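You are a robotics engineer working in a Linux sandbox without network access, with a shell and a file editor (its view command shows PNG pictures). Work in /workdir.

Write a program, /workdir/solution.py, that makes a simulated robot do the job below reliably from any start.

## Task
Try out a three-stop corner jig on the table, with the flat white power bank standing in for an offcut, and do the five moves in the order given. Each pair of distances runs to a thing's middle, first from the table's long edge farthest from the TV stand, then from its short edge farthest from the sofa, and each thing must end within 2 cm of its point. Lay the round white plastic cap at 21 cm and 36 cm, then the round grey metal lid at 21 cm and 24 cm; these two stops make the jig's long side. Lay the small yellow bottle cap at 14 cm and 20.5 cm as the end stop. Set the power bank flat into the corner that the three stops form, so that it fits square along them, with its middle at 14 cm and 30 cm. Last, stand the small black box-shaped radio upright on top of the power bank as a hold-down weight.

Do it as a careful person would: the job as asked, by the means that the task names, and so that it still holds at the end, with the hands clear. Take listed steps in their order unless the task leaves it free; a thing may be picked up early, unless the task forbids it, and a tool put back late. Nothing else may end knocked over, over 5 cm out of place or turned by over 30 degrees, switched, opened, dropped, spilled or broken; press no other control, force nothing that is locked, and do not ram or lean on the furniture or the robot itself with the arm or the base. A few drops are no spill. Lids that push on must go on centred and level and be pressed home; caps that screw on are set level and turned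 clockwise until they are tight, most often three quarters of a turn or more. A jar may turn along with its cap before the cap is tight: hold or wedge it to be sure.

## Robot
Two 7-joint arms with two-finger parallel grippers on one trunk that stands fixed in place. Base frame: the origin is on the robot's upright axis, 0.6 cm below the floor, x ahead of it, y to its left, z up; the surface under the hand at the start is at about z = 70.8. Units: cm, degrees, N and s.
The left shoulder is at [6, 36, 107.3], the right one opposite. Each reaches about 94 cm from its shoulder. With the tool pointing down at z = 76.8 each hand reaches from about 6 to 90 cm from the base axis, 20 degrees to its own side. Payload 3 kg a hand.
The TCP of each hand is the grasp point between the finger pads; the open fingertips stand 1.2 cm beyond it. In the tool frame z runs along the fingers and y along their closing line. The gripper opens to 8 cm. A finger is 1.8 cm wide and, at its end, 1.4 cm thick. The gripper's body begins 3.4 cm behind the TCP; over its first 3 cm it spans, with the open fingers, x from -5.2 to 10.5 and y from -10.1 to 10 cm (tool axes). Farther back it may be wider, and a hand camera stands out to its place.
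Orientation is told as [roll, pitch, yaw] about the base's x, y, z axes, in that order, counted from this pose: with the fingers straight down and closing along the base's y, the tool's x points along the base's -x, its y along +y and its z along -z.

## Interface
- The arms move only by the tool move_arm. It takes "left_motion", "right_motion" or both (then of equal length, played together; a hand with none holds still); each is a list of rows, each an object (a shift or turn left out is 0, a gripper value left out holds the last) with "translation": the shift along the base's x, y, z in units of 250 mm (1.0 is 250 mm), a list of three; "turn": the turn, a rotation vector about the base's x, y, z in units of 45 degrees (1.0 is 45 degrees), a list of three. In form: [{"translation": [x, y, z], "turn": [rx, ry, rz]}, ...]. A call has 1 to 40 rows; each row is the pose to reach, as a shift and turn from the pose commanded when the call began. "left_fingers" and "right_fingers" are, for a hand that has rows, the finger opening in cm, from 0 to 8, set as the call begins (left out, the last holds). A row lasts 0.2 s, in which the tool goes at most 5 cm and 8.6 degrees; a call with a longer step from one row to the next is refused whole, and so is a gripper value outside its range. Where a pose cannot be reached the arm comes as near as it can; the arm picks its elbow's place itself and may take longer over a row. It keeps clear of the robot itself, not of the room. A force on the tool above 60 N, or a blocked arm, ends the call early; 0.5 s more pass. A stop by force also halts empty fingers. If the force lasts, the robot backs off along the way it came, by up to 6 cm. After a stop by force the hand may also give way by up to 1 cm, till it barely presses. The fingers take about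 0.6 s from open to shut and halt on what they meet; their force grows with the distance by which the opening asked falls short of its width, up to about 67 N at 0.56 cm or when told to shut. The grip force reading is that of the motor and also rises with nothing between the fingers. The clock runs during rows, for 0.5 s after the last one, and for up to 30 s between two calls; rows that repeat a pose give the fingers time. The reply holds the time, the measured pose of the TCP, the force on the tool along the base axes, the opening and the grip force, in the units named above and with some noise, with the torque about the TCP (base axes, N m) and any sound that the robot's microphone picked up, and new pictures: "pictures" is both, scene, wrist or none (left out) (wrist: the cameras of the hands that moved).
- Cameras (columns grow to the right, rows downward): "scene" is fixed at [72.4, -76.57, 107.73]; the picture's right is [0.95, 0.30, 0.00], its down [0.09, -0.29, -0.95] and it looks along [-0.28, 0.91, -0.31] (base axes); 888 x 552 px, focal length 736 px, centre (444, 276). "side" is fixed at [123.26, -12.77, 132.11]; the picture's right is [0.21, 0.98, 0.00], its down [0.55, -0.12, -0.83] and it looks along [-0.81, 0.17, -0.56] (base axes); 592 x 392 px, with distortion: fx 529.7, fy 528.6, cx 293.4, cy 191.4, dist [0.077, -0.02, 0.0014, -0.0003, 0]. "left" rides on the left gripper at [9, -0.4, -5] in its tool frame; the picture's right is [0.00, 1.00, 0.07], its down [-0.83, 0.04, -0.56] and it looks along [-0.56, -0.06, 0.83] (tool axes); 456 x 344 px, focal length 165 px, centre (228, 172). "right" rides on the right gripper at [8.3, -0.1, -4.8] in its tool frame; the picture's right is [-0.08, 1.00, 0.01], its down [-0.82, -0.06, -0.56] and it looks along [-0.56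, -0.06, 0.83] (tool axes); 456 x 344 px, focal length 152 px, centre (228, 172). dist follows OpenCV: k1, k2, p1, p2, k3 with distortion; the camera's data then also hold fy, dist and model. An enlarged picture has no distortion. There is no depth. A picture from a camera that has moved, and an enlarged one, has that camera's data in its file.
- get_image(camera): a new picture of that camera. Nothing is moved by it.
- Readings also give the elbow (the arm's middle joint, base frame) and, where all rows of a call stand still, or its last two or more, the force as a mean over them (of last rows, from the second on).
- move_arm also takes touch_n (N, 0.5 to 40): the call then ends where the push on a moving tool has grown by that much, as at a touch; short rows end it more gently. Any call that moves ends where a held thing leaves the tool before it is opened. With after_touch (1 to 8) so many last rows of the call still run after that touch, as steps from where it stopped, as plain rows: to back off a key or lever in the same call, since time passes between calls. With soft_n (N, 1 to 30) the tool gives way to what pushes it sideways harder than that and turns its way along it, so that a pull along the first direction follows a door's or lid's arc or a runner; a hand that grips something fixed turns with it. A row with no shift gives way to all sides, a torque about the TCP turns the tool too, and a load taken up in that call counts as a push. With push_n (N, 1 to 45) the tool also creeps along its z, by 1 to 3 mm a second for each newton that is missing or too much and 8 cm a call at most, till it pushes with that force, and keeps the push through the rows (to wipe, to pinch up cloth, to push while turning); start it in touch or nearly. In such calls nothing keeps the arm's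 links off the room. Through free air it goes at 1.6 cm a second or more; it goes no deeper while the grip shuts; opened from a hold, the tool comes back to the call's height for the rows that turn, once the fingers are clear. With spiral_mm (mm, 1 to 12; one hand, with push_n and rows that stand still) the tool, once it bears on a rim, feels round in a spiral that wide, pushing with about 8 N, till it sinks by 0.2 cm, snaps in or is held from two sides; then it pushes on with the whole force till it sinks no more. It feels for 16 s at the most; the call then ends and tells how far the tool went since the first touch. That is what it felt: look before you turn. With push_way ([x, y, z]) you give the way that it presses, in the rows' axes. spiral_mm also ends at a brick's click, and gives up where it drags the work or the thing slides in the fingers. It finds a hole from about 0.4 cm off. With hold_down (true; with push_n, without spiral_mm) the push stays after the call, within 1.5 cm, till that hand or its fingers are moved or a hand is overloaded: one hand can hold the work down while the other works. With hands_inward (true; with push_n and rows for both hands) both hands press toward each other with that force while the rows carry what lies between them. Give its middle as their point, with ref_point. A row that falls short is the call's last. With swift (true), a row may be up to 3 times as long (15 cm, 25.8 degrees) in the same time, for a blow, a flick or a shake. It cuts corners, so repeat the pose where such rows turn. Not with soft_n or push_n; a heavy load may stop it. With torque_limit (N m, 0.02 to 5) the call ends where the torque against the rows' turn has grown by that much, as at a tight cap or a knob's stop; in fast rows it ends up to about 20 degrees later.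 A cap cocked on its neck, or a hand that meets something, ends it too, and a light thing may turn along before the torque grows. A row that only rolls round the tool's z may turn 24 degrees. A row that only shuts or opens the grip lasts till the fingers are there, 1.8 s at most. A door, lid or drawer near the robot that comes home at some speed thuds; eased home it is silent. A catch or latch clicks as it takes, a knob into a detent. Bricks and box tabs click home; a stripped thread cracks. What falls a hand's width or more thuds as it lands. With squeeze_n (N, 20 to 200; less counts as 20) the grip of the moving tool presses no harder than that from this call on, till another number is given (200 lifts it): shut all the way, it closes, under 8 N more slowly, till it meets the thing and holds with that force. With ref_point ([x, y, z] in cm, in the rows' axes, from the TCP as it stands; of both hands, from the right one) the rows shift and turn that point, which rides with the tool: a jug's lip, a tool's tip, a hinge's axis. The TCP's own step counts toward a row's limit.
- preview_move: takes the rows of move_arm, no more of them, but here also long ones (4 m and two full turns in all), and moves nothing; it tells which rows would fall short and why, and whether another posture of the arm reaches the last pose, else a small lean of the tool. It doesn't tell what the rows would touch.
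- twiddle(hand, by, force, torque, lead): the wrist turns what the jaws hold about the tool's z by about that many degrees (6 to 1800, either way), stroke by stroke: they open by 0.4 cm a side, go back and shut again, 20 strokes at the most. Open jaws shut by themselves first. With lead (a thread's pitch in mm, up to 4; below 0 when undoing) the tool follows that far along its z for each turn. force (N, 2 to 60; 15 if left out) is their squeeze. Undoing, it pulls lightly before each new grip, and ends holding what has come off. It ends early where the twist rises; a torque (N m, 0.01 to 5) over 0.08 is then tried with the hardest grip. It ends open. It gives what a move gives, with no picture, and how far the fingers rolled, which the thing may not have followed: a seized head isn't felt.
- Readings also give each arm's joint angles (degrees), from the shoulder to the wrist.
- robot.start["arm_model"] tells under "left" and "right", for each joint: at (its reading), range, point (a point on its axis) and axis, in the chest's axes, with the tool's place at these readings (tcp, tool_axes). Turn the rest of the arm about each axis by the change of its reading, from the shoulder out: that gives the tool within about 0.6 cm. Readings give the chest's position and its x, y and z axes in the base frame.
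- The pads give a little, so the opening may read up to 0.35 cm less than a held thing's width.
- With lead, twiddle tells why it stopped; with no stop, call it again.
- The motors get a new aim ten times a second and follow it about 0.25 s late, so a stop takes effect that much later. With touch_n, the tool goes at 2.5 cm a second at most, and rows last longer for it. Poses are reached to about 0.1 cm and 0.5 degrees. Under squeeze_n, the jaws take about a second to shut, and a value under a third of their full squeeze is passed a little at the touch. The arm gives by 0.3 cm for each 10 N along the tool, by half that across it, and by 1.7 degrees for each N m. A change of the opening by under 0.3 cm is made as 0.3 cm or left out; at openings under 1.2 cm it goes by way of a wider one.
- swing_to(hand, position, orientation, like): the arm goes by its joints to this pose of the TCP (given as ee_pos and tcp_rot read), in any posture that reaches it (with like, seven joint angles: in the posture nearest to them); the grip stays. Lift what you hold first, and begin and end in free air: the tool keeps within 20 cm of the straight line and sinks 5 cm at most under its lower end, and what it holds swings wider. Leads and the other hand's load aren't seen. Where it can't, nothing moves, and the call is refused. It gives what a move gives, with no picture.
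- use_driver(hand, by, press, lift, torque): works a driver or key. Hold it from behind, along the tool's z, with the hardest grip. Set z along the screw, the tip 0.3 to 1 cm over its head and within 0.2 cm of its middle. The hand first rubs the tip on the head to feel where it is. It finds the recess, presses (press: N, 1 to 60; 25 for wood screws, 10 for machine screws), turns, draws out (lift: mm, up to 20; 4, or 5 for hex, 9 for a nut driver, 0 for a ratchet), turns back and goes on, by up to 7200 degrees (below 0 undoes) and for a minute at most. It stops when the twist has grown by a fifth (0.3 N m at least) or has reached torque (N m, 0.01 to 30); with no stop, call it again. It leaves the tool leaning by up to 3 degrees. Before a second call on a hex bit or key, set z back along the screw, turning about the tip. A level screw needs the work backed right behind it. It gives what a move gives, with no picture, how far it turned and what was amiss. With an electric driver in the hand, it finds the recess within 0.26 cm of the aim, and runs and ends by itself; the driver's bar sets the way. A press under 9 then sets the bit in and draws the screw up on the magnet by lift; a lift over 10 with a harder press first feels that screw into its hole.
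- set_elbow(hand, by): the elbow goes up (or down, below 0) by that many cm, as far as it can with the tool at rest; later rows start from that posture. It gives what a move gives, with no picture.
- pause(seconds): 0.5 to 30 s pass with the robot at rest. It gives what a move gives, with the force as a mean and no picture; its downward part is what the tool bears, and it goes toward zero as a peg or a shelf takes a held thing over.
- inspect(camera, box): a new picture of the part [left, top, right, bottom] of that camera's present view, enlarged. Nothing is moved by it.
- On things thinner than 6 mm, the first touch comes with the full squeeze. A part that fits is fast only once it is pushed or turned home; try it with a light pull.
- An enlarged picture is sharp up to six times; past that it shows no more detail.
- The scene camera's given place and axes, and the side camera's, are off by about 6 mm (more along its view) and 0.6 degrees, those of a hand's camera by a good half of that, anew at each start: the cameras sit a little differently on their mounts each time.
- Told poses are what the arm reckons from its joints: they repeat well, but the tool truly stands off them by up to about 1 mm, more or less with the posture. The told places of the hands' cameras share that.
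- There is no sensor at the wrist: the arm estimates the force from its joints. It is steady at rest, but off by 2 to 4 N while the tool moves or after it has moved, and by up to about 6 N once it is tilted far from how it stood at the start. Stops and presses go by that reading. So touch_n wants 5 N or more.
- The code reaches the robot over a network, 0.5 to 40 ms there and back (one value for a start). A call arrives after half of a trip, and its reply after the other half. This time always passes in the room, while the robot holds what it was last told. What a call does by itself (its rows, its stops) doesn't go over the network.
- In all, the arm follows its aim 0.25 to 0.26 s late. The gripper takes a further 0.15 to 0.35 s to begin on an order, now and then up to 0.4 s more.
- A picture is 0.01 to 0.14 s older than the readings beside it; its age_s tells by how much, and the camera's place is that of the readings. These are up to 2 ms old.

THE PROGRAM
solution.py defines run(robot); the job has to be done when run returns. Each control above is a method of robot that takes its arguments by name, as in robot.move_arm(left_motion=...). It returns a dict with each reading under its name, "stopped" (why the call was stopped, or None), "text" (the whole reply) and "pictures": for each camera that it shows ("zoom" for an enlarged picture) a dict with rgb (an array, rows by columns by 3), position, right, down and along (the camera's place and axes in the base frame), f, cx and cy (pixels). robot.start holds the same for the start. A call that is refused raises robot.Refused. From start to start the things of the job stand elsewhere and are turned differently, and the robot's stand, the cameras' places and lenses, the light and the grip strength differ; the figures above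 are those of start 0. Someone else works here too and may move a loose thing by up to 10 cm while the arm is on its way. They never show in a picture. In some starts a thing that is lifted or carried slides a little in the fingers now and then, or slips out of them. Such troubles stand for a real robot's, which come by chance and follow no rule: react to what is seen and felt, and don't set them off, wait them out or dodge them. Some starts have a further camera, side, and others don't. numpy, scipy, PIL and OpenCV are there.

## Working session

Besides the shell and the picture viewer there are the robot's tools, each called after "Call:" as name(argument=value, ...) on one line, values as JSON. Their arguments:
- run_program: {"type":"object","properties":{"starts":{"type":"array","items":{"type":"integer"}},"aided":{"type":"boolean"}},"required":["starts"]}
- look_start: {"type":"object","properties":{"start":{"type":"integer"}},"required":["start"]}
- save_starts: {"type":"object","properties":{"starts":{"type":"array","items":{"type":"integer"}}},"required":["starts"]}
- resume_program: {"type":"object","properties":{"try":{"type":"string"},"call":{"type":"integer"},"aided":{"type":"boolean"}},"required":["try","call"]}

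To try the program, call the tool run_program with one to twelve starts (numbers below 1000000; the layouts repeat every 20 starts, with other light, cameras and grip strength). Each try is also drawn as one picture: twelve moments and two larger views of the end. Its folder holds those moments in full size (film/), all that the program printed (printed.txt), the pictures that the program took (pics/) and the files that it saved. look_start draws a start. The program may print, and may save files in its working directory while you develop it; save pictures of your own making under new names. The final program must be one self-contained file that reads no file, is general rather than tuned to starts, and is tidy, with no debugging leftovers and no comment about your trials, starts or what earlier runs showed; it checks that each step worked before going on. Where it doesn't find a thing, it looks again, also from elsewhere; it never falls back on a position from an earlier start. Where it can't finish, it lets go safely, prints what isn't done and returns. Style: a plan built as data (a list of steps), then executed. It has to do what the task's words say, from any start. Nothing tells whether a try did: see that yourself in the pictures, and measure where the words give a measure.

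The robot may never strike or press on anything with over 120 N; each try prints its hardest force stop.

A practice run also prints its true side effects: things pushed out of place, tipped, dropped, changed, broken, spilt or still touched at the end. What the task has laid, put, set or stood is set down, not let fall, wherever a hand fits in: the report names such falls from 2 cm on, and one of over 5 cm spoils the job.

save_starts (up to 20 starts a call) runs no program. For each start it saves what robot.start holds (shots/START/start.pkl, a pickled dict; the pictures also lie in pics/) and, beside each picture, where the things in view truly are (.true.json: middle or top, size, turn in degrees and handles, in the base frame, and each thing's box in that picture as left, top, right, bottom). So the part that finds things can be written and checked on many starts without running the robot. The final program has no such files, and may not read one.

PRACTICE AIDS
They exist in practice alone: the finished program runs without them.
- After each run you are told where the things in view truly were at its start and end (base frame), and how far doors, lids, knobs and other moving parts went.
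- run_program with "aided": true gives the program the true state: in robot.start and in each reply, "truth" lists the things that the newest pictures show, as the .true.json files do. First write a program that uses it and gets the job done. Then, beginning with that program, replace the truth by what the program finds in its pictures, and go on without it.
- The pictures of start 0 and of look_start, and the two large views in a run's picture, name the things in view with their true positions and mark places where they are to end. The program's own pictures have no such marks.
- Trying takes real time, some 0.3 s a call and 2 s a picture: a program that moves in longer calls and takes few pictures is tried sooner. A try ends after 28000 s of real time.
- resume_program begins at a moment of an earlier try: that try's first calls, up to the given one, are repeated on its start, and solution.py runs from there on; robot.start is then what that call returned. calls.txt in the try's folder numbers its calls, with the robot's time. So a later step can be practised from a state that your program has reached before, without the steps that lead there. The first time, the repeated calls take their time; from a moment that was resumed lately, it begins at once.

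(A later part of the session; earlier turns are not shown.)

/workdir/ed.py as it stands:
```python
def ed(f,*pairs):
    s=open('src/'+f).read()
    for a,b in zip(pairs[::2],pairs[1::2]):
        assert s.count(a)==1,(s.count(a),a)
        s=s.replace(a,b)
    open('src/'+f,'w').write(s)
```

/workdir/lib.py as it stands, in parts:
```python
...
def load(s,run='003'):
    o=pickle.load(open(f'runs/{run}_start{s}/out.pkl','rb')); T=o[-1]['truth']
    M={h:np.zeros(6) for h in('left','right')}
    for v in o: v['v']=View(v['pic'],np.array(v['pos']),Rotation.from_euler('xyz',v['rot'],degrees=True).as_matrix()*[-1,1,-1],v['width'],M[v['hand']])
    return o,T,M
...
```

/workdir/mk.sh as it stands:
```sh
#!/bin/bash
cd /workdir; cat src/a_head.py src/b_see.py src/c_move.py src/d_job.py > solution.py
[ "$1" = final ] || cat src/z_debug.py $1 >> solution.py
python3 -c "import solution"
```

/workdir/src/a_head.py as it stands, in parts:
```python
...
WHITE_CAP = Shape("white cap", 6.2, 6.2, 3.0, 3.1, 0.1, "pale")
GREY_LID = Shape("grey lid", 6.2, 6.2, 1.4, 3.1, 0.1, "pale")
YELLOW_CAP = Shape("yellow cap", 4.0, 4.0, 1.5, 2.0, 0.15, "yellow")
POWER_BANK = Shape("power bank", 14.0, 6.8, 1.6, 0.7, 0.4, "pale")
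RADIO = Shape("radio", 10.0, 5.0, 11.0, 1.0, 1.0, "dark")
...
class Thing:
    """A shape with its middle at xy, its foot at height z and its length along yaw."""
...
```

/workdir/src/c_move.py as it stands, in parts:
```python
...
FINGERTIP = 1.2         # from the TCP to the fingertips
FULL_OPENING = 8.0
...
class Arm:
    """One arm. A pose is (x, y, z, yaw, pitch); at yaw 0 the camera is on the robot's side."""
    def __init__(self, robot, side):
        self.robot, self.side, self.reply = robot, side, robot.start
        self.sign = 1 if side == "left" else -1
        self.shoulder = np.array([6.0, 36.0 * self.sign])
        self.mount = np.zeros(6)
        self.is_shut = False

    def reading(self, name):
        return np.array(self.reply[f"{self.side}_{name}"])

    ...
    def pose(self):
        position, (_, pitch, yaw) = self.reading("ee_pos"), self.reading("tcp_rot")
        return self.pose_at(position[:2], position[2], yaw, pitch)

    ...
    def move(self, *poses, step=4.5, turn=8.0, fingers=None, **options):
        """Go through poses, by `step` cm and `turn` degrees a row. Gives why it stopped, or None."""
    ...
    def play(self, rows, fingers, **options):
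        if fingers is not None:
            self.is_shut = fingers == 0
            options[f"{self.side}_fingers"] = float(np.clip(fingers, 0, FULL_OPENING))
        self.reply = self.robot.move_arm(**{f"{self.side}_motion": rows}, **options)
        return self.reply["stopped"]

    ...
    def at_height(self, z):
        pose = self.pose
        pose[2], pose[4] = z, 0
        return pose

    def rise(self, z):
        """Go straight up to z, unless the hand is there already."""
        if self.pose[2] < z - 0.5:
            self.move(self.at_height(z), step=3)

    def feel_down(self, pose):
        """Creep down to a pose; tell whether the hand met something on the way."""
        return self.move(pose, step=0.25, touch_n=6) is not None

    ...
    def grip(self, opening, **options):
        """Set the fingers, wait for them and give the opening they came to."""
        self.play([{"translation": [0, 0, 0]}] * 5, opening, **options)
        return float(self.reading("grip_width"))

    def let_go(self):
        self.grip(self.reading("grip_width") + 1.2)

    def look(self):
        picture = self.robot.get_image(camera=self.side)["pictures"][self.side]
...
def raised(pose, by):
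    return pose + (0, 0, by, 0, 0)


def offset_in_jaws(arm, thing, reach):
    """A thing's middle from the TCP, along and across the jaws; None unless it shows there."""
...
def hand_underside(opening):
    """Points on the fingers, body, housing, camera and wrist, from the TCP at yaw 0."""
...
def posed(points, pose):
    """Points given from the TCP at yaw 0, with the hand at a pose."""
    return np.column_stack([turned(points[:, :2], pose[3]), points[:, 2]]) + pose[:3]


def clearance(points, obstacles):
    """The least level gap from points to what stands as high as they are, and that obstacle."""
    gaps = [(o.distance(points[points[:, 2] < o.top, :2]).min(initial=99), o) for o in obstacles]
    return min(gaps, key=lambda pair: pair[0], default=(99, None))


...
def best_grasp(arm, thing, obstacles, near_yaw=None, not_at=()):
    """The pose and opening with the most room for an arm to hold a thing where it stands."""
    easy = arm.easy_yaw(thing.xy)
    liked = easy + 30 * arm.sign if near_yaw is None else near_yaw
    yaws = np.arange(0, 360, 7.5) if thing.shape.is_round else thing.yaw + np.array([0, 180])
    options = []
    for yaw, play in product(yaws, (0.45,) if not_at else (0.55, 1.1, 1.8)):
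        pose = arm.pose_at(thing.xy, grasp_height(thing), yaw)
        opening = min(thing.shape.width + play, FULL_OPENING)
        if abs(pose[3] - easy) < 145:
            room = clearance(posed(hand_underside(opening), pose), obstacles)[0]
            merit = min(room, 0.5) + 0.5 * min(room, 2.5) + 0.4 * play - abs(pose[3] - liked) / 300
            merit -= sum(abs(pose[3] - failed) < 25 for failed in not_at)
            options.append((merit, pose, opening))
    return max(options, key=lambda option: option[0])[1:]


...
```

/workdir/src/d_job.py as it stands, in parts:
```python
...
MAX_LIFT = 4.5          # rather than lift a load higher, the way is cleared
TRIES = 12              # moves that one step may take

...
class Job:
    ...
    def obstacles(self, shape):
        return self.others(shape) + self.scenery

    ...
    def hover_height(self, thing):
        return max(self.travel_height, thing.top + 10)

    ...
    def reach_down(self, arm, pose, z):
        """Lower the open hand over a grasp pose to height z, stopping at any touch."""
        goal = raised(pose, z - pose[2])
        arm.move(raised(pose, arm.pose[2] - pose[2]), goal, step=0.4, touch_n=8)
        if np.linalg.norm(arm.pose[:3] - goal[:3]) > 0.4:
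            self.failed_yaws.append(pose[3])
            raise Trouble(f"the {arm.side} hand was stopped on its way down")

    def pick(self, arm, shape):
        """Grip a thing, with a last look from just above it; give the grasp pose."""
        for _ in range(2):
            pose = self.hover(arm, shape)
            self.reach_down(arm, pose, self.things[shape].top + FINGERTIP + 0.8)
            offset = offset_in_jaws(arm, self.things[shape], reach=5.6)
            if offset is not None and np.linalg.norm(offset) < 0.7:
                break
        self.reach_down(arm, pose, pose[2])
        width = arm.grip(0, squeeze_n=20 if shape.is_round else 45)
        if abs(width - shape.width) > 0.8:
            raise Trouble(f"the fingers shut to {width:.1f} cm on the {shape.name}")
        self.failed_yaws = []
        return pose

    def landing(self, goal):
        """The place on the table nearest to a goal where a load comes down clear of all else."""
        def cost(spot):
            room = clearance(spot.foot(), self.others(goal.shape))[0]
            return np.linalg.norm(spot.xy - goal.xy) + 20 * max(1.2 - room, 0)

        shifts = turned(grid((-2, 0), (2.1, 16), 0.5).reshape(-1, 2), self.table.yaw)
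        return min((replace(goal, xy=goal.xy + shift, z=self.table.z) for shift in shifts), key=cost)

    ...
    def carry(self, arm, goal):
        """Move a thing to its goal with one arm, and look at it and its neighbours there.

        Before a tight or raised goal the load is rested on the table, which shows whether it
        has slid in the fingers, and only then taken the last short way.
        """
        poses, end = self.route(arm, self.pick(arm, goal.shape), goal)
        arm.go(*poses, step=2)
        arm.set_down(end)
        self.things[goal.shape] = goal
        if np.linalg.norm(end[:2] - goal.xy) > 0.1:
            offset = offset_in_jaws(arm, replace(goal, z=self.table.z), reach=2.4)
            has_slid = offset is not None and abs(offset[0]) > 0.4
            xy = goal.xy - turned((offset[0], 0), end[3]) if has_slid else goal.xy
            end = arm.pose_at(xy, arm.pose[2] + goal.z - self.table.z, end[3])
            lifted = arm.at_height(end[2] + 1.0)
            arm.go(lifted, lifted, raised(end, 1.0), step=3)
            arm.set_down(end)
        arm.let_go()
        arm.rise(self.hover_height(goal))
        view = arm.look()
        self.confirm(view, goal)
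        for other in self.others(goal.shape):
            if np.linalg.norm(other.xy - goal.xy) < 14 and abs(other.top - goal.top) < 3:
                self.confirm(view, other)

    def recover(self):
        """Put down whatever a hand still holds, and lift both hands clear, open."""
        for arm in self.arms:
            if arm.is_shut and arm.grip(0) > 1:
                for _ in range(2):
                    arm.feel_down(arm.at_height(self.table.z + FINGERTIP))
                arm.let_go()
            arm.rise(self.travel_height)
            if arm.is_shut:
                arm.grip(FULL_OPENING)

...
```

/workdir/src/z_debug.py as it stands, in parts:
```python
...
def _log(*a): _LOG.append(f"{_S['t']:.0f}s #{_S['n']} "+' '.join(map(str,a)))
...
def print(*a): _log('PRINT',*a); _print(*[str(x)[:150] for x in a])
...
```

```bash
cd /workdir; grep -n "stopped" runs/010_start25/log.txt | grep -v "changed by as much" | cut -c1-260; n=$(grep -n "stopped" runs/010_start25/log.txt | grep -v "changed by as much" | head -1 | cut -d: -f1); [ -n "$n" ] && sed -n "$((n-10)),$((n+5))p" runs/010_start25/log.txt | cut -c1-200; grep -n -i -E "stop|force" runs/010_start25/calls.txt | grep -v -i "touch" | head
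```

```text
35:39s #24   move right [ 50.21 -24.    68.2   -0.53   0.  ] {'step': 0.25, 'touch_n': 6} err [0.01 0.04 3.   0.03 0.3 ] F [-1.   0.4  1.1] w 8.0 0.1 stopped in row 6 (right hand): the force on the tool passed its limit at 60 N (the readings are from after the
20s #18 search (grey lid (v0 v1 v2 v3 v4 v5 v6 v7)) -> (<grey lid [64.75 -4.  ] z70.50 y0.0> 0.42)
20s #18 refine () -> (<grey lid [64.35 -4.09] z70.50 y0.0> 0.46)
20s #18 search (glass (v0 v1 v2 v3 v4 v5 v6 v7)) -> (<glass [79.25 -5.25] z70.50 y0.0> 0.30)
20s #18 search (glass (v0 v1 v2 v3 v4 v5 v6 v7)) -> (<glass [76.    5.25] z70.50 y0.0> 0.29)
20s #18 search (glass (v0 v1 v2 v3 v4 v5 v6 v7)) -> (<glass [85.25  4.5 ] z70.50 y0.0> 0.10)
28s #19   move left [ 33.  52. 102.   0.   0.] {} err [ 0.02 -0.06  0.05 -0.    0.1 ] F [0.6 0.2 1.1] w 8.0 0.0 
31s #20   move right [ 50.21 -24.    88.7   -0.53   0.  ] {'fingers': 8.0} err [-0.04 -0.02  0.01  0.43  0.3 ] F [-0.2  0.5  0. ] w 8.0 0.1 
32s #21   move right [ 50.21 -24.    75.7   -0.53   0.  ] {} err [ 0.07 -0.04 -0.02 -0.07 -0.1 ] F [1.3 0.7 0.4] w 8.0 0.1 
37s #22   move right [ 50.21 -24.    68.2   -0.53   0.  ] {'step': 0.25, 'touch_n': 6} err [ 0.02 -0.02  3.02 -0.07 -0.4 ] F [ 0.2 -0.4  0.5] w 8.0 0.0 stopped in row 20 (right hand): the force on the
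38s #23   move right [ 50.23 -24.02  72.02  -0.6    0.  ] {} err [-0.02  0.04 -0.03 -0.    0.3 ] F [ 0.2  0.8 -0.6] w 8.0 0.1 
39s #24   move right [ 50.21 -24.    68.2   -0.53   0.  ] {'step': 0.25, 'touch_n': 6} err [0.01 0.04 3.   0.03 0.3 ] F [-1.   0.4  1.1] w 8.0 0.1 stopped in row 6 (right hand): the force on the tool 
40s #25   move right [ 50.22 -23.96  72.    -0.5    0.  ] {} err [ 0.04  0.04  0.01 -0.1  -0.1 ] F [-0.5  0.1 -1.1] w 8.0 0.1 
40s #25 touch_table ( right) -> 70.00
40s #25 >> survey ()
42s #26   move right [ 50.26 -23.92  87.    -0.6    0.  ] {'step': 3} err [-0.03 -0.1   0.01  0.   -0.2 ] F [ 0.  -1.1  0.1] w 8.0 0.1 
44s #27   move right [ 60. -12. 102.   0.  20.] {} err [ 0.02  0.07 -0.01  0.2   0.2 ] F [0.5 1.  2.7] w 8.0 0.0 
```

```bash
cd /workdir && cat > e.py <<'EOF'
from ed import ed
ed('c_move.py',
'self.is_shut = False','self.load = None    # the shape that the fingers have been shut on',
'''            self.is_shut = fingers == 0
''','',
'''    def let_go(self):
        self.grip(self.reading("grip_width") + 1.2)

''','',
'step=0.25, touch_n=6','step=0.12, touch_n=6',
'''            merit = min(room, 0.5) + 0.5 * min(room, 2.5) + 0.4 * play - abs(pose[3] - liked) / 300
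            merit -= sum(abs(pose[3] - failed) < 25 for failed in not_at)
''','''            merit = min(room, 0.8) + 0.5 * min(room, 2.5) + 0.4 * (opening - thing.shape.width)
            merit -= abs(pose[3] - liked) / 300 + sum(abs(pose[3] - bad) < 25 for bad in not_at)
''')
ed('d_job.py',
'goal, step=0.4, touch_n=8','goal, step=0.28, touch_n=8',
'''        width = arm.grip(0, squeeze_n''','''        arm.load = shape
        width = arm.grip(0, squeeze_n''',
'''    def landing(self, goal):''','''    def release(self, arm):
        """Let go of a load that rests on something.

        A thin cap can cling to a pad, so the hand rocks to peel it off and looks whether it stays.
        """
        shape, rest = arm.load, raised(arm.at_height(arm.pose[2]), 0.2)
        arm.grip(arm.reading("grip_width") + (0.5 if shape.is_round else 1.2))
        arm.load = None
        if not shape.is_round:
            return
        cap = Thing(shape, rest[:2], self.table.z)
        rocked = Rotation.from_euler("y", ROCK, degrees=True).apply(hand_underside(shape.width))
        tall = [o for o in self.obstacles(shape) if o.top > cap.z + MAX_LIFT]
        pitch = ROCK if clearance(posed(rocked, rest), tall)[0] > 0.5 else 0
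        for _ in range(4):
            arm.move(rest, rest + (0, 0, 0, 0, pitch), rest, step=0.4, turn=4)
            arm.grip(shape.width + 1.1)
            arm.rise(cap.top + CLOSE)
            if offset_in_jaws(arm, cap, reach=0) is not None:
                return

    def landing(self, goal):''',
'self.things[shape].top + FINGERTIP + 0.8)','self.things[shape].top + CLOSE)',
'''TRIES = 12 ''','''CLOSE = 2.0             # height of the TCP over a thing's top for a close look
ROCK = 16.0             # pitch by which the hand peels off a cap
TRIES = 12 ''',
'''        arm.let_go()
        arm.rise(self.hover_height(goal))''','''        self.release(arm)
        arm.rise(self.hover_height(goal))''',
'''            if arm.is_shut and arm.grip(0) > 1:''','''            if arm.load and arm.grip(0) > 1:''',
'''                arm.let_go()
            arm.rise(self.travel_height)
            if arm.is_shut:
                arm.grip(FULL_OPENING)
''','''                self.release(arm)
            arm.rise(self.travel_height)
            if arm.load:
                arm.grip(FULL_OPENING)
                arm.load = None
''')
EOF
python3 e.py && ./mk.sh
```

```text
(no output)
```

Call:
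run_program(starts=[4,19,22,0,17,9], aided=true)

```text
start 4: the program ran to its end; ended at 371 s after 192 calls; force stops 0; side effects: none; picture: runs/011_start4/film.png
truly, at the start (base frame, cm): lid middle [59.4, -9.4, 71.3], turned -44.0 degrees; table top [81.4, 0.2, 69.8], turned -95.0 degrees; small tin lid middle [46.5, -8.1, 70.5], turned -52.0 degrees; lid middle [49.5, -16.2, 70.5], turned -50.0 degrees; power bank middle [61.4, 20.8, 70.6], turned -10.0 degrees; small radio middle [52.2, 6.5, 75.3], turned 107.0 degrees; sponge middle [68.3, -23.2, 71.4]; dish cloth middle [76.2, -44.5, 69.9], its own corners [[58.9, -58.5, 69.9], [89.1, -61.6, 69.9], [92.8, -31.4, 69.9], [62.7, -28.3, 69.9]], 100% lying open; dimpled glass middle [73.5, -4.7, 74.1], turned -133.0 degrees; dimpled glass middle [75.3, -15.4, 74.1], turned -90.0 degrees; teaspoon middle [82.2, -28.4, 70.5], turned -6.0 degrees
truly, at the end (base frame, cm): lid middle [54.4, -23.4, 71.3], turned -22.0 degrees; table top [81.4, 0.2, 69.8], turned -95.0 degrees; small tin lid middle [53.3, -35.2, 70.5], turned -51.0 degrees; lid middle [46.0, -38.0, 70.5], turned -80.0 degrees; power bank middle [46.9, -28.7, 70.6], turned -6.0 degrees; small radio middle [46.9, -28.7, 76.9], turned 84.0 degrees

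start 19: the program ran to its end; ended at 331 s after 179 calls; force stops 0; side effects: none; picture: runs/011_start19/film.png
truly, at the start (base frame, cm): lid middle [56.0, -15.3, 72.3], turned -74.0 degrees; table top [79.5, -3.9, 70.8], turned -96.0 degrees; small tin lid middle [44.8, -10.4, 71.5], turned -47.0 degrees; lid middle [45.7, -19.1, 71.5], turned -41.0 degrees; power bank middle [52.4, 5.0, 71.6], turned -26.0 degrees; small radio middle [37.9, 0.7, 76.3], turned -141.0 degrees; sponge middle [66.0, -27.0, 72.4]; dimpled glass middle [71.1, -6.6, 75.0], turned -109.0 degrees; dish cloth middle [73.5, -48.4, 70.8], its own corners [[56.0, -62.1, 70.8], [86.0, -65.7, 70.9], [90.3, -35.6, 70.8], [60.2, -32.0, 70.8]], 100% lying open; dimpled glass middle [72.2, -18.0, 75.0], turned -65.0 degrees; teaspoon middle [79.7, -32.4, 71.5], turned -7.0 degrees
truly, at the end (base frame, cm): lid middle [52.2, -26.9, 72.3], turned -75.0 degrees; table top [79.5, -3.9, 70.8], turned -96.0 degrees; small tin lid middle [50.9, -38.8, 71.5], turned -47.0 degrees; lid middle [43.7, -41.5, 71.5], turned -42.0 degrees; power bank middle [44.6, -32.1, 71.6], turned -6.0 degrees; small radio middle [44.7, -32.1, 77.9], turned -97.0 degrees

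start 22: the program ran to its end; ended at 345 s after 181 calls; force stops 0; side effects: none; picture: runs/011_start22/film.png
truly, at the start (base frame, cm): lid middle [59.0, -6.7, 71.7], turned -45.0 degrees; table top [81.5, 7.3, 70.2], turned -89.0 degrees; small tin lid middle [47.6, -3.6, 70.9], turned -95.0 degrees; lid middle [52.0, -13.8, 71.0], turned -134.0 degrees; power bank middle [59.4, 6.8, 71.0], turned 12.0 degrees; small radio middle [55.7, 24.8, 75.7], turned 56.0 degrees; dimpled glass middle [74.8, 2.2, 74.5], turned -83.0 degrees; sponge middle [69.4, -17.9, 71.8]; dimpled glass middle [78.0, -9.1, 74.5], turned -72.0 degrees
truly, at the end (base frame, cm): lid middle [57.5, -19.4, 71.7], turned -90.0 degrees; table top [81.5, 7.3, 70.2], turned -89.0 degrees; small tin lid middle [58.2, -31.4, 70.9], turned -94.0 degrees; lid middle [51.2, -35.1, 71.0], turned -127.0 degrees; power bank middle [50.9, -25.6, 71.0], turned 2.0 degrees; small radio middle [51.0, -25.4, 77.3], turned -88.0 degrees

start 0: the program ran to its end; ended at 534 s after 287 calls; force stops 0; side effects: none; picture: runs/011_start0/film.png
truly, at the start (base frame, cm): lid middle [66.1, -6.2, 72.3], turned -150.0 degrees; table top [87.9, 4.9, 70.8], turned -93.0 degrees; small tin lid middle [51.8, -3.0, 71.5], turned -50.0 degrees; lid middle [56.3, -11.5, 71.6], turned -60.0 degrees; power bank middle [67.1, 18.7, 71.6], turned -3.0 degrees; small radio middle [54.8, 41.9, 76.3], turned -147.0 degrees; dimpled glass middle [79.3, 1.8, 75.1], turned -119.0 degrees; sponge middle [75.0, -17.4, 72.4]; tray middle [90.9, 20.6, 71.9], turned -94.0 degrees
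truly, at the end (base frame, cm): lid middle [62.1, -19.7, 72.3], turned -150.0 degrees; table top [87.9, 4.9, 70.8], turned -93.0 degrees; small tin lid middle [61.2, -31.8, 71.5], turned -49.0 degrees; lid middle [54.4, -34.7, 71.6], turned -60.0 degrees; power bank middle [54.8, -25.3, 71.6], turned -3.0 degrees; small radio middle [54.9, -25.2, 77.9], turned 87.0 degrees
Placing the power bank: the power bank isn't where it was thought to be
Placing the power bank: stopped in row 8 (right hand): the held thing left the tool; the commanded pose is now the measured one
Placing the radio: the load doesn't come to rest at the height it should

start 17: the program ran to its end; ended at 332 s after 179 calls; force stops 0; side effects: none; picture: runs/011_start17/film.png
truly, at the start (base frame, cm): lid middle [62.3, -7.0, 72.2], turned -98.0 degrees; table top [84.2, 5.1, 70.7], turned -92.0 degrees; small tin lid middle [48.9, -3.1, 71.4], turned -134.0 degrees; lid middle [51.8, -13.9, 71.5], turned -64.0 degrees; power bank middle [56.7, 13.7, 71.5], turned 5.0 degrees; small radio middle [45.3, 27.2, 76.2], turned 91.0 degrees; sponge middle [72.6, -19.1, 72.3]; dimpled glass middle [79.5, 1.0, 75.0], turned -102.0 degrees; dimpled glass middle [76.2, -8.9, 75.0], turned -96.0 degrees
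truly, at the end (base frame, cm): lid middle [59.0, -20.2, 72.2], turned -114.0 degrees; table top [84.2, 5.1, 70.7], turned -92.0 degrees; small tin lid middle [58.6, -32.4, 71.4], turned -134.0 degrees; lid middle [51.6, -35.5, 71.5], turned -64.0 degrees; power bank middle [51.8, -26.0, 71.5], turned -2.0 degrees; small radio middle [51.9, -26.0, 77.8], turned 88.0 degrees

start 9: the program ran to its end; ended at 342 s after 180 calls; force stops 0; side effects: none; picture: runs/011_start9/film.png
truly, at the start (base frame, cm): lid middle [64.6, -4.1, 71.4], turned -79.0 degrees; table top [87.8, 4.6, 69.9], turned -96.0 degrees; small tin lid middle [50.7, -1.9, 70.6], turned -142.0 degrees; lid middle [55.4, -12.6, 70.6], turned -50.0 degrees; power bank middle [55.3, 25.1, 70.7], turned -17.0 degrees; small radio middle [60.8, 43.4, 75.4], turned -151.0 degrees; sponge middle [73.9, -16.5, 71.5]; dimpled glass middle [82.2, -9.9, 74.1], turned -81.0 degrees; dish cloth middle [82.1, -40.0, 69.9], its own corners [[64.6, -53.7, 70.0], [94.7, -57.2, 70.0], [98.8, -27.1, 70.0], [68.7, -23.6, 70.0]], 100% lying open; dimpled glass middle [78.0, 1.0, 74.1], turned -95.0 degrees; teaspoon middle [88.2, -23.9, 70.6], turned -7.0 degrees; dimpled glass middle [92.7, -10.5, 74.1], turned -81.0 degrees
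truly, at the end (base frame, cm): lid middle [60.7, -18.6, 71.4], turned -34.0 degrees; table top [87.8, 4.6, 69.9], turned -96.0 degrees; small tin lid middle [59.3, -30.6, 70.6], turned -142.0 degrees; lid middle [52.2, -33.1, 70.6], turned -42.0 degrees; power bank middle [53.1, -23.6, 70.7], turned -6.0 degrees; small radio middle [53.2, -23.5, 77.0], turned 84.0 degrees
```

```bash
cd /workdir; grep -vE "refine|best_grasp" runs/011_start0/log.txt | grep -B9 "isn't where" | cut -c1-150; for d in runs/011*; do echo $d; grep -E "offset_in" $d/log.txt | sed -E 's/.*<([a-z]+) .*-> /\1/' | xargs;  grep -E "route|blocker.*-> <" $d/log.txt | sed -E 's/.*max lift ([0-9.]+).*/\1/; s/.*-> <([a-z]+).*/BLOCK-\1/' | xargs; done
```

```text
228s #128   move right [ 33. -52. 102.  -0.   0.] {} err [ 0.01  0.05 -0.06 -0.1  -0.1 ] F [ 0.2 -0.7  0.2] w 5.08 0.0 
232s #129   move left [ 67.58  19.06  87.82 -92.28   0.  ] {'fingers': 7.35} err [-0.06  0.03  0.01  0.18  0.1 ] F [1.  0.6 3.3] w 7.41 0.1 
232s #130 search (power bank (v42)) -> (<power bank [67.33 18.81] z70.82 y86.0> 0.75)
242s #132    TRUE power bank [61.3, 11.5, 71.6] -3.0 0
244s #133   move left [ 67.22  18.77  74.42 -92.62   0.  ] {'step': 0.28, 'touch_n': 8} err [-0.02 -0.02  0.01  0.02  0.3 ] F [ 2.5 -1.2  1.4] w 7.41 
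244s #134 offset_in_jaws (left <power bank [67.22 18.77] z70.82 y87.4>) -> None
247s #135   move left [ 67.2   18.75  87.82 -92.6    0.  ] {'step': 3} err [ 0.04 -0.15 -0.08 -0.4  -0.3 ] F [2.  0.1 1.2] w 7.41 0.1 
248s #136   move left [ 67.22  18.77  87.82 -92.62   0.  ] {'fingers': 7.35} err [0.05 0.06 0.04 0.12 0.2 ] F [ 1.7 -1.   1.5] w 7.41 0.1 
248s #137 search (power bank (v44)) -> (<power bank [68.22 16.02] z70.82 y-90.0> 0.15)
248s #137 PRINT Placing the power bank: the power bank isn't where it was thought to be
runs/011_start0
white[0.02 0. ] white[0.15 0.01] grey[-0.23 -0.01] grey[0.04 0.15] yellow[-0.03 -0.01] yellow[ 0.03 -0.01] powerNone power[-0.08 0.01] power[-0.34 0.02] power[0.04 0.02] radio[ 0.04 -0.12] radio[0.1 0.08] radio[ 0.17 -0.01] radio[ 0.26 -0.12]
1.4 1.4 1.4 1.4 1.4 1.4 1.4 1.4
runs/011_start17
white[0.01 0.01] white[ 0.05 -0.08] grey[-0.26 -0.01] grey[-0.09 -0.08] yellow[0.09 0.08] yellow[0.13 0.02] power[-0.01 -0.07] power[-0.03 -0.03] radio[0.06 0. ] radio[0.27 0.24]
1.4 1.4 1.4 1.4 1.4 1.4
runs/011_start19
white[ 0.01 -0.04] white[ 0.05 -0.04] grey[-0.01 -0.07] grey[0.1 0.06] yellow[ 0.01 -0.03] yellow[ 0.24 -0.07] power[-0.02 0.06] power[ 0.03 -0.04] radio[ 0.17 -0. ] radio[ 0.17 -0.29]
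1.4 2.4 2.4 1.4 3.9 3.9 1.4
runs/011_start22
white[-0.11 -0.01] white[-0.17 -0.1 ] grey[0.05 0.28] grey[ 0.07 -0.08] yellow[0.01 0.06] yellow[0.01 0.07] power[0.07 0.08] power[0.05 0.01] radio[0.08 0.04] radio[ 0.1 -0.11]
2.4 1.4 1.4 1.4 1.4 1.4
runs/011_start4
white[-0.12 0.05] white[-0.15 0.02] grey[ 0.04 -0.06] grey[0.12 0.06] yellow[-0. -0.02] yellow[0.14 0.01] radio[0.16 0.01] power[ 0.15 -0.07] power[0.16 0. ] radio[0.13 0.01] radio[0.14 0.13]
2.2 1.4 1.4 1.4 8.5 BLOCK-radio 1.4 1.4 1.4
runs/011_start9
white[ 0.06 -0.03] white[-0.04 -0.1 ] grey[-0.29 0.07] grey[0.01 0.08] yellow[-0.05 -0.05] yellow[0.12 0.2 ] power[0.01 0.02] power[0.03 0. ] radio[ 0.04 -0.08] radio[ 0.03 -0.05]
2.2 1.4 1.4 1.4 1.4 1.4
```

View /workdir/runs/011_start4/film.png

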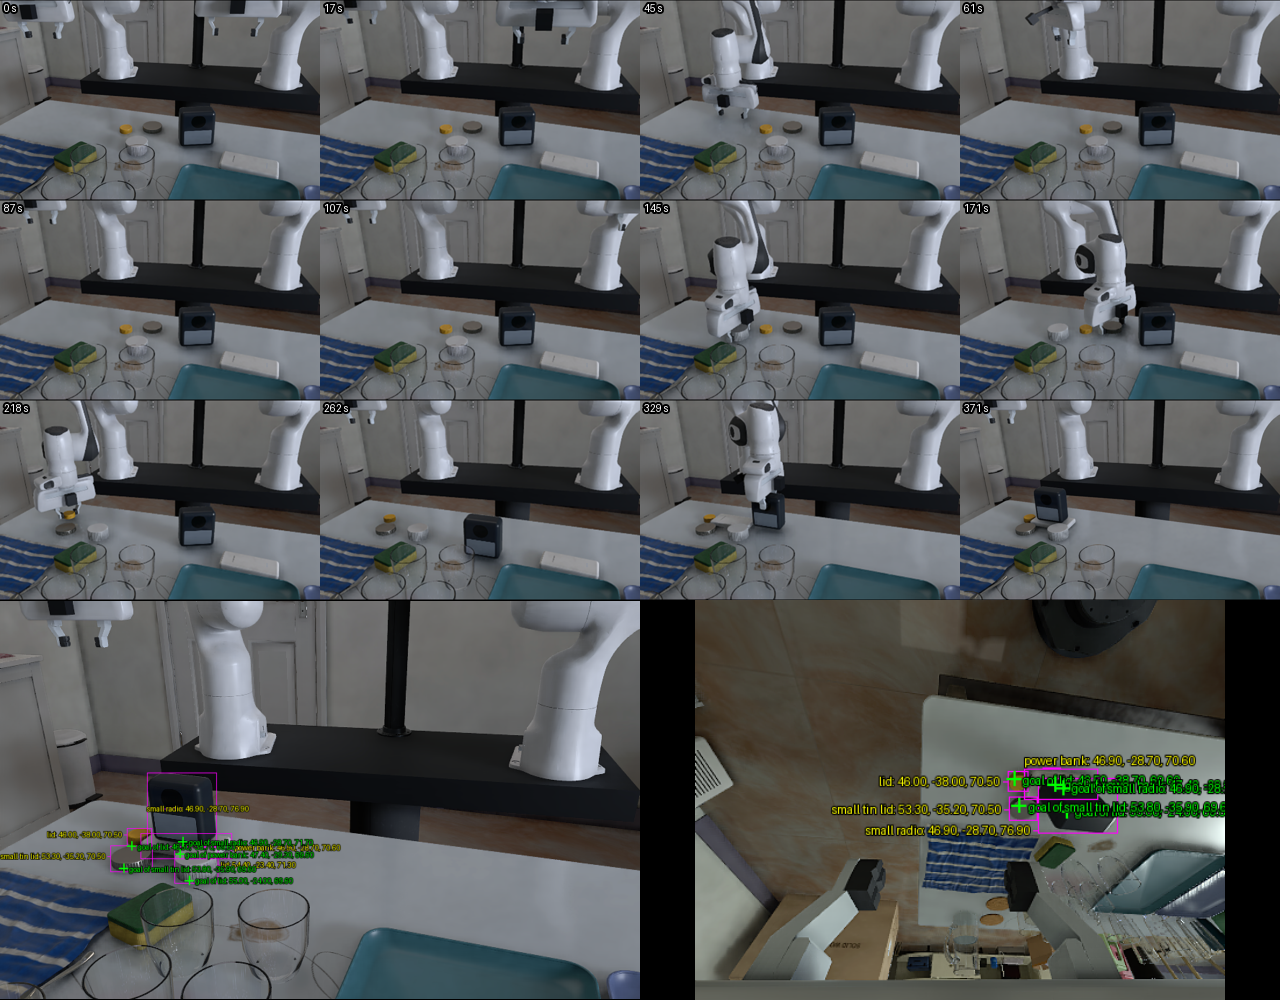

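```bash
cd /workdir && python3 - <<'EOF'
import pickle
keys={s:round(pickle.load(open(f'shots/{s}/start.pkl','rb'))['left_ee_pos'][0],1) for s in (5,12,7,13)}
open('extra.py','w').write('''

_KEYS=%r
_run0=_run
def _run(robot):
    s=min(_KEYS,key=lambda k:abs(_KEYS[k]-robot.start['left_ee_pos'][0])); _log('SCEN',s)
    if s in(7,13):
        k=1.05 if s==7 else 0.95
        for sh in (WHITE_CAP,GREY_LID,YELLOW_CAP,POWER_BANK,RADIO):
            for a in('length','width','height','corner'): object.__setattr__(sh,a,getattr(sh,a)*k)
    else:
        go=Arm.go; st={'n':0}
        def g(self,*p,**k):
            if self.load==RADIO and k.get('step')==3 and not st['n']:
                st['n']=1; f=0 if s==5 else 0.3
                go(self,p[0],p[0],p[0]+f*(p[2]-p[0])); self.grip(5.5); self.grip(0); return go(self,p[2],step=3)
            return go(self,*p,**k)
        Arm.go=g
    _run0(robot)
'''%keys)
print(keys)
EOF
./mk.sh extra.py
```

```text
{5: 65.4, 12: 52.5, 7: 65.7, 13: 61.3}
```

Call:
run_program(starts=[5,12,7,13], aided=true)

```text
start 5: the program ran to its end; ended at 750 s after 399 calls; force stops 0; side effects: none; picture: runs/012_start5/film.png
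truly, at the start (base frame, cm): lid middle [64.3, -4.0, 71.5], turned -148.0 degrees; table top [85.6, 9.3, 70.0], turned -91.0 degrees; small tin lid middle [49.6, -0.3, 70.7], turned -134.0 degrees; lid middle [55.7, -9.2, 70.7], turned -140.0 degrees; power bank middle [62.2, 15.0, 70.8], turned 1.0 degrees; small radio middle [52.0, 46.8, 75.5], turned 70.0 degrees; dimpled glass middle [76.2, 5.0, 74.2], turned -139.0 degrees; dimpled glass middle [87.6, 5.0, 74.2], turned -123.0 degrees; tray middle [87.9, 25.1, 71.0], turned -91.0 degrees; dimpled glass middle [80.5, -4.6, 74.2], turned -77.0 degrees; sponge middle [74.1, -13.9, 71.6]; dimpled glass middle [91.9, -5.4, 74.2], turned -76.0 degrees; dish cloth middle [84.1, -35.7, 70.1], its own corners [[68.0, -51.0, 70.1], [98.3, -51.6, 70.1], [99.5, -21.3, 70.1], [69.3, -20.6, 70.1]], 100% lying open; dimpled glass middle [101.6, 5.5, 74.2], turned -76.0 degrees
truly, at the end (base frame, cm): lid middle [60.9, -16.1, 71.5], turned -114.0 degrees; table top [85.6, 9.3, 70.0], turned -91.0 degrees; small tin lid middle [60.3, -28.4, 70.7], turned -134.0 degrees; lid middle [53.6, -31.7, 70.7], turned -170.0 degrees; power bank middle [53.6, -22.2, 70.8], turned -1.0 degrees; small radio middle [53.7, -22.2, 77.1], turned -91.0 degrees
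Placing the white cap: the load doesn't come to rest at the height it should
Placing the grey lid: stopped in row 7 (right hand): the held thing left the tool; the commanded pose is now the measured one
Placing the radio: the load doesn't come to rest at the height it should
Placing the yellow cap: the load doesn't come to rest at the height it should
Placing the power bank: the power bank isn't where it was thought to be

start 12: the program ran to its end; ended at 801 s after 416 calls; force stops 0; side effects: none; picture: runs/012_start12/film.png
truly, at the start (base frame, cm): lid middle [58.9, -3.2, 72.3], turned -130.0 degrees; table top [81.3, 11.4, 70.8], turned -87.0 degrees; small tin lid middle [47.8, -1.8, 71.5], turned -92.0 degrees; lid middle [50.3, -10.6, 71.5], turned -105.0 degrees; power bank middle [45.0, 11.0, 71.6], turned 19.0 degrees; small radio middle [55.3, 33.4, 76.3], turned -107.0 degrees; sponge middle [71.6, -13.6, 72.4]; dimpled glass middle [77.0, 7.0, 75.0], turned -97.0 degrees; dimpled glass middle [75.8, -3.4, 75.0], turned -55.0 degrees; dish cloth middle [82.5, -33.5, 70.8], its own corners [[67.4, -49.8, 70.9], [97.7, -48.6, 70.9], [97.0, -18.2, 70.9], [66.8, -19.4, 70.9]], 100% lying open; tray middle [82.6, 27.4, 71.8], turned -88.0 degrees; dimpled glass middle [87.5, 7.2, 75.0], turned -147.0 degrees; teaspoon middle [86.1, -16.7, 71.5], turned 2.0 degrees
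truly, at the end (base frame, cm): lid middle [58.0, -15.5, 72.3], turned -152.0 degrees; table top [81.3, 11.4, 70.8], turned -87.0 degrees; small tin lid middle [58.7, -27.7, 71.5], turned -92.0 degrees; lid middle [51.7, -31.5, 71.5], turned -99.0 degrees; power bank middle [51.2, -22.0, 71.6], turned -177.0 degrees; small radio middle [51.3, -22.0, 77.9], turned -88.0 degrees
Placing the power bank: the power bank isn't where it was thought to be
Placing the radio: the load doesn't come to rest at the height it should
Placing the yellow cap: the right hand was stopped on its way down
Placing the yellow cap: the right hand was stopped on its way down
Placing the yellow cap: the right hand was stopped on its way down
Placing the yellow cap: the right hand was stopped on its way down

start 7: the program ran to its end; ended at 877 s after 467 calls; force stops 0; side effects: none; picture: runs/012_start7/film.png
truly, at the start (base frame, cm): lid middle [56.8, -6.9, 71.3], turned -34.0 degrees; table top [79.7, 6.7, 69.8], turned -91.0 degrees; small tin lid middle [44.2, -4.2, 70.5], turned -62.0 degrees; lid middle [49.6, -12.5, 70.6], turned -41.0 degrees; power bank middle [45.3, 8.3, 70.6], turned -4.0 degrees; small radio middle [53.4, 34.3, 75.3], turned -51.0 degrees; dimpled glass middle [69.8, 3.1, 74.1], turned -135.0 degrees; dimpled glass middle [72.0, -7.9, 74.1], turned -55.0 degrees; dimpled glass middle [85.7, 2.1, 74.1], turned -151.0 degrees; tray middle [82.0, 22.5, 70.9], turned -91.0 degrees; dimpled glass middle [86.1, -7.9, 74.1], turned -76.0 degrees; dimpled glass middle [95.7, 3.0, 74.1], turned -76.0 degrees; sponge middle [68.7, -17.8, 71.5]; dimpled glass middle [97.8, -6.1, 74.1], turned -76.0 degrees
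truly, at the end (base frame, cm): lid middle [55.0, -19.0, 71.3], turned 4.0 degrees; table top [79.7, 6.7, 69.8], turned -91.0 degrees; small tin lid middle [55.1, -31.0, 70.5], turned -62.0 degrees; lid middle [47.9, -34.4, 70.6], turned -78.0 degrees; power bank middle [47.8, -25.3, 70.6], turned -1.0 degrees; small radio middle [47.9, -25.9, 76.9], turned -91.0 degrees
Placing the radio: the radio doesn't stay in one place
Placing the power bank: the load doesn't come to rest at the height it should
Stopped: the radio doesn't get to its place
Not done: placing the radio

start 13: the program ran to its end; ended at 453 s after 245 calls; force stops 0; side effects: none; picture: runs/012_start13/film.png
truly, at the start (base frame, cm): lid middle [64.0, -0.5, 72.3], turned -108.0 degrees; table top [86.4, 13.4, 70.8], turned -86.0 degrees; small tin lid middle [51.0, -0.3, 71.5], turned -67.0 degrees; lid middle [55.7, -8.3, 71.5], turned -41.0 degrees; power bank middle [45.9, 29.6, 71.6], turned 6.0 degrees; small radio middle [62.8, 34.1, 76.3], turned -97.0 degrees; dimpled glass middle [80.5, 8.2, 75.0], turned -95.0 degrees; tray middle [87.4, 29.4, 71.8], turned -87.0 degrees; dimpled glass middle [83.3, -1.8, 75.0], turned -71.0 degrees; sponge middle [75.3, -7.8, 72.4]; dimpled glass middle [92.6, 9.3, 75.0], turned -146.0 degrees; dish cloth middle [88.3, -31.5, 70.8], its own corners [[73.5, -48.0, 70.8], [103.7, -46.3, 70.9], [102.6, -15.9, 70.8], [72.4, -17.6, 70.8]], 100% lying open
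truly, at the end (base frame, cm): lid middle [63.3, -14.1, 72.3], turned -108.0 degrees; table top [86.4, 13.4, 70.8], turned -86.0 degrees; small tin lid middle [64.2, -26.1, 71.5], turned -74.0 degrees; lid middle [57.7, -30.0, 71.5], turned -37.0 degrees; power bank middle [57.0, -20.2, 71.6], turned 3.0 degrees; small radio middle [57.1, -20.7, 77.9], turned -87.0 degrees
Placing the grey lid: stopped in row 8 (right hand): the held thing left the tool; the commanded pose is now the measured one
```

```bash
cd /workdir && echo == 12; awk '/PRINT Placing the radio/{p=1} p' runs/012_start12/log.txt | grep -E "TRUE|PRINT|>> carry|best_grasp.*yellow.*4\.45|offset|touch_n': 8.*stopped|route" | cut -c1-125 | head -50; echo == 5;  awk '/PRINT Placing the radio/{p=1} p' runs/012_start5/log.txt | grep -E "TRUE|PRINT|>> carry" | cut -c1-100 | head -40
```

```text
== 12
353s #189 PRINT Placing the radio: the load doesn't come to rest at the height it should
385s #212 route 14 max lift 2.5 [[14, 12], [15, 17]]
385s #212 >> carry ( right <yellow cap [ 51.76 -31.34] z70.80 y92.8>)
409s #219 offset_in_jaws (right <yellow cap [ 52.14 -40.05] z70.80 y0.0>) -> [-0.04  0.07]
411s #220   move right [ 52.14 -40.05  72.2    7.5    0.  ] {'step': 0.28, 'touch_n': 8} err [ 0.06 -0.04  1.42 -0.    0.4 ] 
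411s #220 PRINT Placing the yellow cap: the right hand was stopped on its way down
412s #221    TRUE small radio [51.4, -20.5, 77.2] -87.0 12
433s #238 >> carry ( right <radio [43.44 15.81] z70.80 y92.8>)
452s #244 offset_in_jaws (right <radio [ 51.46 -19.73] z70.80 y-86.7>) -> None
461s #250 offset_in_jaws (right <radio [ 51.42 -19.77] z70.80 y-86.9>) -> None
468s #252 route 26 max lift 2.5 [[14, 32], [12, 44], [10, 55], [8, 67]]
473s #253    TRUE small radio [45.3, 6.6, 78.3] -87.0 12
474s #254    TRUE small radio [43.5, 15.0, 78.4] -87.0 13
478s #255    TRUE small radio [43.5, 15.1, 77.2] -87.0 12
480s #256    TRUE small radio [43.4, 14.9, 76.3] -87.0 0
482s #258 route 21 max lift 2.4 [[14, 21], [9, 31], [12, 43]]
482s #258 >> carry ( right <power bank [50.41 -3.87] z70.80 y92.8>)
497s #264 offset_in_jaws (right <power bank [ 51.57 -30.95] z70.80 y-87.0>) -> [ 0.01 -0.11]
500s #265    TRUE small tin lid [58.5, -27.6, 71.5] -92.0 0
500s #265   move right [ 51.57 -30.95  72.2   93.     0.  ] {'step': 0.28, 'touch_n': 8} err [ 0.18 -0.03  1.14 -0.    0.3 ] 
500s #265 PRINT Placing the yellow cap: the right hand was stopped on its way down
523s #283 route 21 max lift 2.4 [[14, 21], [9, 31], [12, 43]]
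523s #283 >> carry ( right <power bank [50.41 -3.87] z70.80 y92.8>)
547s #290 offset_in_jaws (right <power bank [ 51.55 -31.1 ] z70.80 y-86.8>) -> [-0.02 -0.03]
549s #291   move right [ 51.55 -31.1   72.2  -86.81   0.  ] {'step': 0.28, 'touch_n': 8} err [ 0.1  -0.01  1.16  0.11  0.  ] 
549s #291 PRINT Placing the yellow cap: the right hand was stopped on its way down
570s #309 route 21 max lift 2.4 [[14, 21], [9, 31], [12, 43]]
570s #309 >> carry ( right <power bank [50.41 -3.87] z70.80 y92.8>)
594s #316 offset_in_jaws (right <power bank [ 51.57 -31.  ] z70.80 y-86.8>) -> [-0.02 -0.  ]
596s #317    TRUE small tin lid [58.7, -27.7, 71.5] -91.0 0
596s #317   move right [ 51.57 -31.    72.2   93.23   0.  ] {'step': 0.28, 'touch_n': 8} err [ 0.06 -0.07  1.19 -0.13 -0.2 ] 
596s #317 PRINT Placing the yellow cap: the right hand was stopped on its way down
619s #335 route 21 max lift 2.4 [[14, 21], [9, 31], [12, 43]]
619s #335 >> carry ( right <power bank [50.41 -3.87] z70.80 y92.8>)
643s #342 offset_in_jaws (right <power bank [ 51.55 -31.11] z70.80 y-87.0>) -> [-0.06 -0.07]
647s #344 route 37 max lift 2.4 [[14, 21], [9, 28], [9, 38], [9, 48], [12, 48]]
653s #345    TRUE power bank [45.6, -9.8, 72.9] 80.0 0
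657s #346    TRUE power bank [50.4, -3.9, 73.0] -177.0 0
660s #347    TRUE power bank [50.4, -3.9, 71.6] -177.0 0
664s #350 >> carry ( right <yellow cap [ 51.76 -31.34] z70.80 y92.8>)
679s #356 offset_in_jaws (right <yellow cap [ 52.09 -40.19] z70.80 y0.0>) -> [0.02 0.06]
685s #358 route 7 max lift 1.4 [[14, 12]]
687s #359    TRUE yellow [51.8, -31.3, 72.8] -99.0 1
690s #360    TRUE yellow [51.8, -31.4, 71.5] -99.0 0
692s #361    TRUE yellow [51.7, -31.6, 71.5] -99.0 0
698s #365 offset_in_jaws (right <yellow cap [ 51.75 -31.37] z70.80 y0.0>) -> [-0.12 -0.27]
699s #367 route 15 max lift 1.4 [[14, 48], [9, 38]]
699s #367 >> carry ( right <power bank [ 51.29 -21.85] z70.80 y92.8>)
714s #373 offset_in_jaws (right <power bank [50.48 -3.78] z70.80 y-86.7>) -> [ 0.01 -0.01]
719s #375 route 15 max lift 1.4 [[14, 48], [9, 38]]
== 5
423s #233 PRINT Placing the radio: the load doesn't come to rest at the height it should
454s #256 >> carry ( right <radio [48.28 17.91] z70.03 y89.2>)
487s #265    TRUE small radio [50.0, 6.5, 76.9] -90.0 0
490s #266    TRUE small radio [48.2, 18.2, 76.9] -90.0 0
493s #267    TRUE small radio [48.3, 18.1, 75.5] -91.0 0
497s #270 >> carry ( right <power bank [53.96 -4.17] z70.03 y89.2>)
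522s #279    TRUE power bank [53.3, -5.6, 71.9] -1.0 0
523s #280    TRUE power bank [54.0, -4.3, 71.4] -1.0 1
525s #281    TRUE power bank [54.0, -4.3, 70.8] -1.0 0
527s #282 PRINT Placing the yellow cap: the load doesn't come to rest at the height it should
555s #304 >> carry ( right <yellow cap [ 53.55 -31.67] z70.03 y89.2>)
585s #314    TRUE yellow [53.5, -31.6, 72.1] -170.0 1
589s #315    TRUE yellow [53.6, -31.7, 70.7] -170.0 0
599s #322 >> carry ( right <power bank [ 53.69 -22.17] z70.03 y89.2>)
612s #326    TRUE power bank [60.7, -0.8, 70.8] -2.0 0
617s #331 PRINT Placing the power bank: the power bank isn't where it was thought to be
638s #348 >> carry ( right <power bank [ 53.69 -22.17] z70.03 y89.2>)
673s #358    TRUE power bank [52.7, -21.3, 72.1] -1.0 0
677s #360    TRUE power bank [52.8, -21.2, 70.8] -1.0 0
679s #362    TRUE power bank [53.6, -22.3, 71.8] -1.0 1
681s #363    TRUE power bank [53.7, -22.3, 70.8] -1.0 0
685s #366 >> carry ( right <radio [ 53.74 -22.19] z71.63 y-91.6>)
708s #374    TRUE small radio [53.9, -8.8, 77.0] -91.0 1
711s #375    TRUE small radio [54.0, -8.8, 75.5] -91.0 0
714s #377    TRUE small radio [53.7, -22.2, 78.2] -92.0 0
717s #378    TRUE small radio [53.7, -22.2, 77.1] -91.0 0
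```

```bash
cd /workdir && echo == 7; awk '/carry \( [a-z]* <radio/{p=1} p' runs/012_start7/log.txt | grep -E "TRUE|PRINT|>> carry|offset|search \(radio|search \(power" | cut -c1-125 | head -32
```

```text
== 7
267s #147 >> carry ( left <radio [ 48.03 -25.52] z71.57 y-90.8>)
272s #150 search (radio (v47)) -> (<radio [52.86 35.17] z69.89 y-50.0> 0.81)
274s #152 search (radio (v48)) -> (<radio [52.63 35.3 ] z69.89 y-46.0> 0.80)
281s #155 offset_in_jaws (left <radio [53.13 35.32] z69.89 y-51.1>) -> [1.03 0.12]
283s #158 search (radio (v50)) -> (<radio [52.63 35.32] z69.89 y-46.0> 0.83)
291s #161 offset_in_jaws (left <radio [53.11 35.33] z69.89 y-51.5>) -> [0.92 0.11]
297s #163    TRUE small radio [53.7, 34.5, 75.3] -52.0 0
302s #164    TRUE small radio [50.3, 5.0, 76.8] -76.0 1
305s #165    TRUE small radio [48.2, -12.6, 76.8] -91.0 1
309s #166    TRUE small radio [48.1, -12.6, 75.3] -91.0 0
309s #167 offset_in_jaws (left <radio [ 48.03 -25.52] z69.89 y-90.8>) -> [1.59 0.22]
311s #168    TRUE small radio [48.0, -24.9, 78.0] -91.0 1
314s #169    TRUE small radio [48.1, -25.0, 77.0] -91.0 0
318s #172 search (radio (v53)) -> (<radio [ 48.28 -23.77] z71.57 y86.0> 0.79)
318s #172 >> carry ( right <radio [ 48.03 -25.52] z71.57 y-90.8>)
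325s #175 search (radio (v54)) -> (<radio [ 47.73 -26.25] z71.57 y82.0> 0.86)
326s #177 search (radio (v55)) -> (<radio [ 48.37 -26.55] z71.57 y-86.0> 0.84)
328s #179 search (radio (v56)) -> (<radio [ 47.99 -26.44] z71.57 y86.0> 0.81)
335s #182 offset_in_jaws (right <radio [ 48.57 -26.49] z71.57 y89.8>) -> None
337s #185 search (radio (v58)) -> (<radio [ 48.07 -26.49] z71.57 y86.0> 0.81)
344s #188 offset_in_jaws (right <radio [ 48.57 -26.47] z71.57 y88.5>) -> None
351s #190    TRUE small radio [48.5, -25.0, 76.9] -90.0 0
354s #191    TRUE small radio [48.1, -10.1, 78.3] -89.0 1
359s #192    TRUE small radio [48.1, -10.1, 76.0] -89.0 0
361s #193    TRUE small radio [48.2, -10.1, 75.4] -90.0 0
361s #194 offset_in_jaws (right <radio [ 48.03 -25.52] z69.89 y-90.8>) -> [ 2.22 -0.43]
364s #195    TRUE small radio [47.9, -26.3, 78.0] -90.0 0
367s #196    TRUE small radio [48.0, -26.3, 77.0] -90.0 0
370s #199 search (radio (v61)) -> (<radio [ 48.28 -27.77] z71.57 y-86.0> 0.83)
370s #199 >> carry ( right <radio [ 48.03 -25.52] z71.57 y-90.8>)
372s #201 search (radio (v62)) -> (<radio [ 47.92 -27.72] z71.57 y86.0> 0.84)
373s #203 search (radio (v63)) -> (<radio [ 47.76 -27.71] z71.57 y86.0> 0.85)
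```

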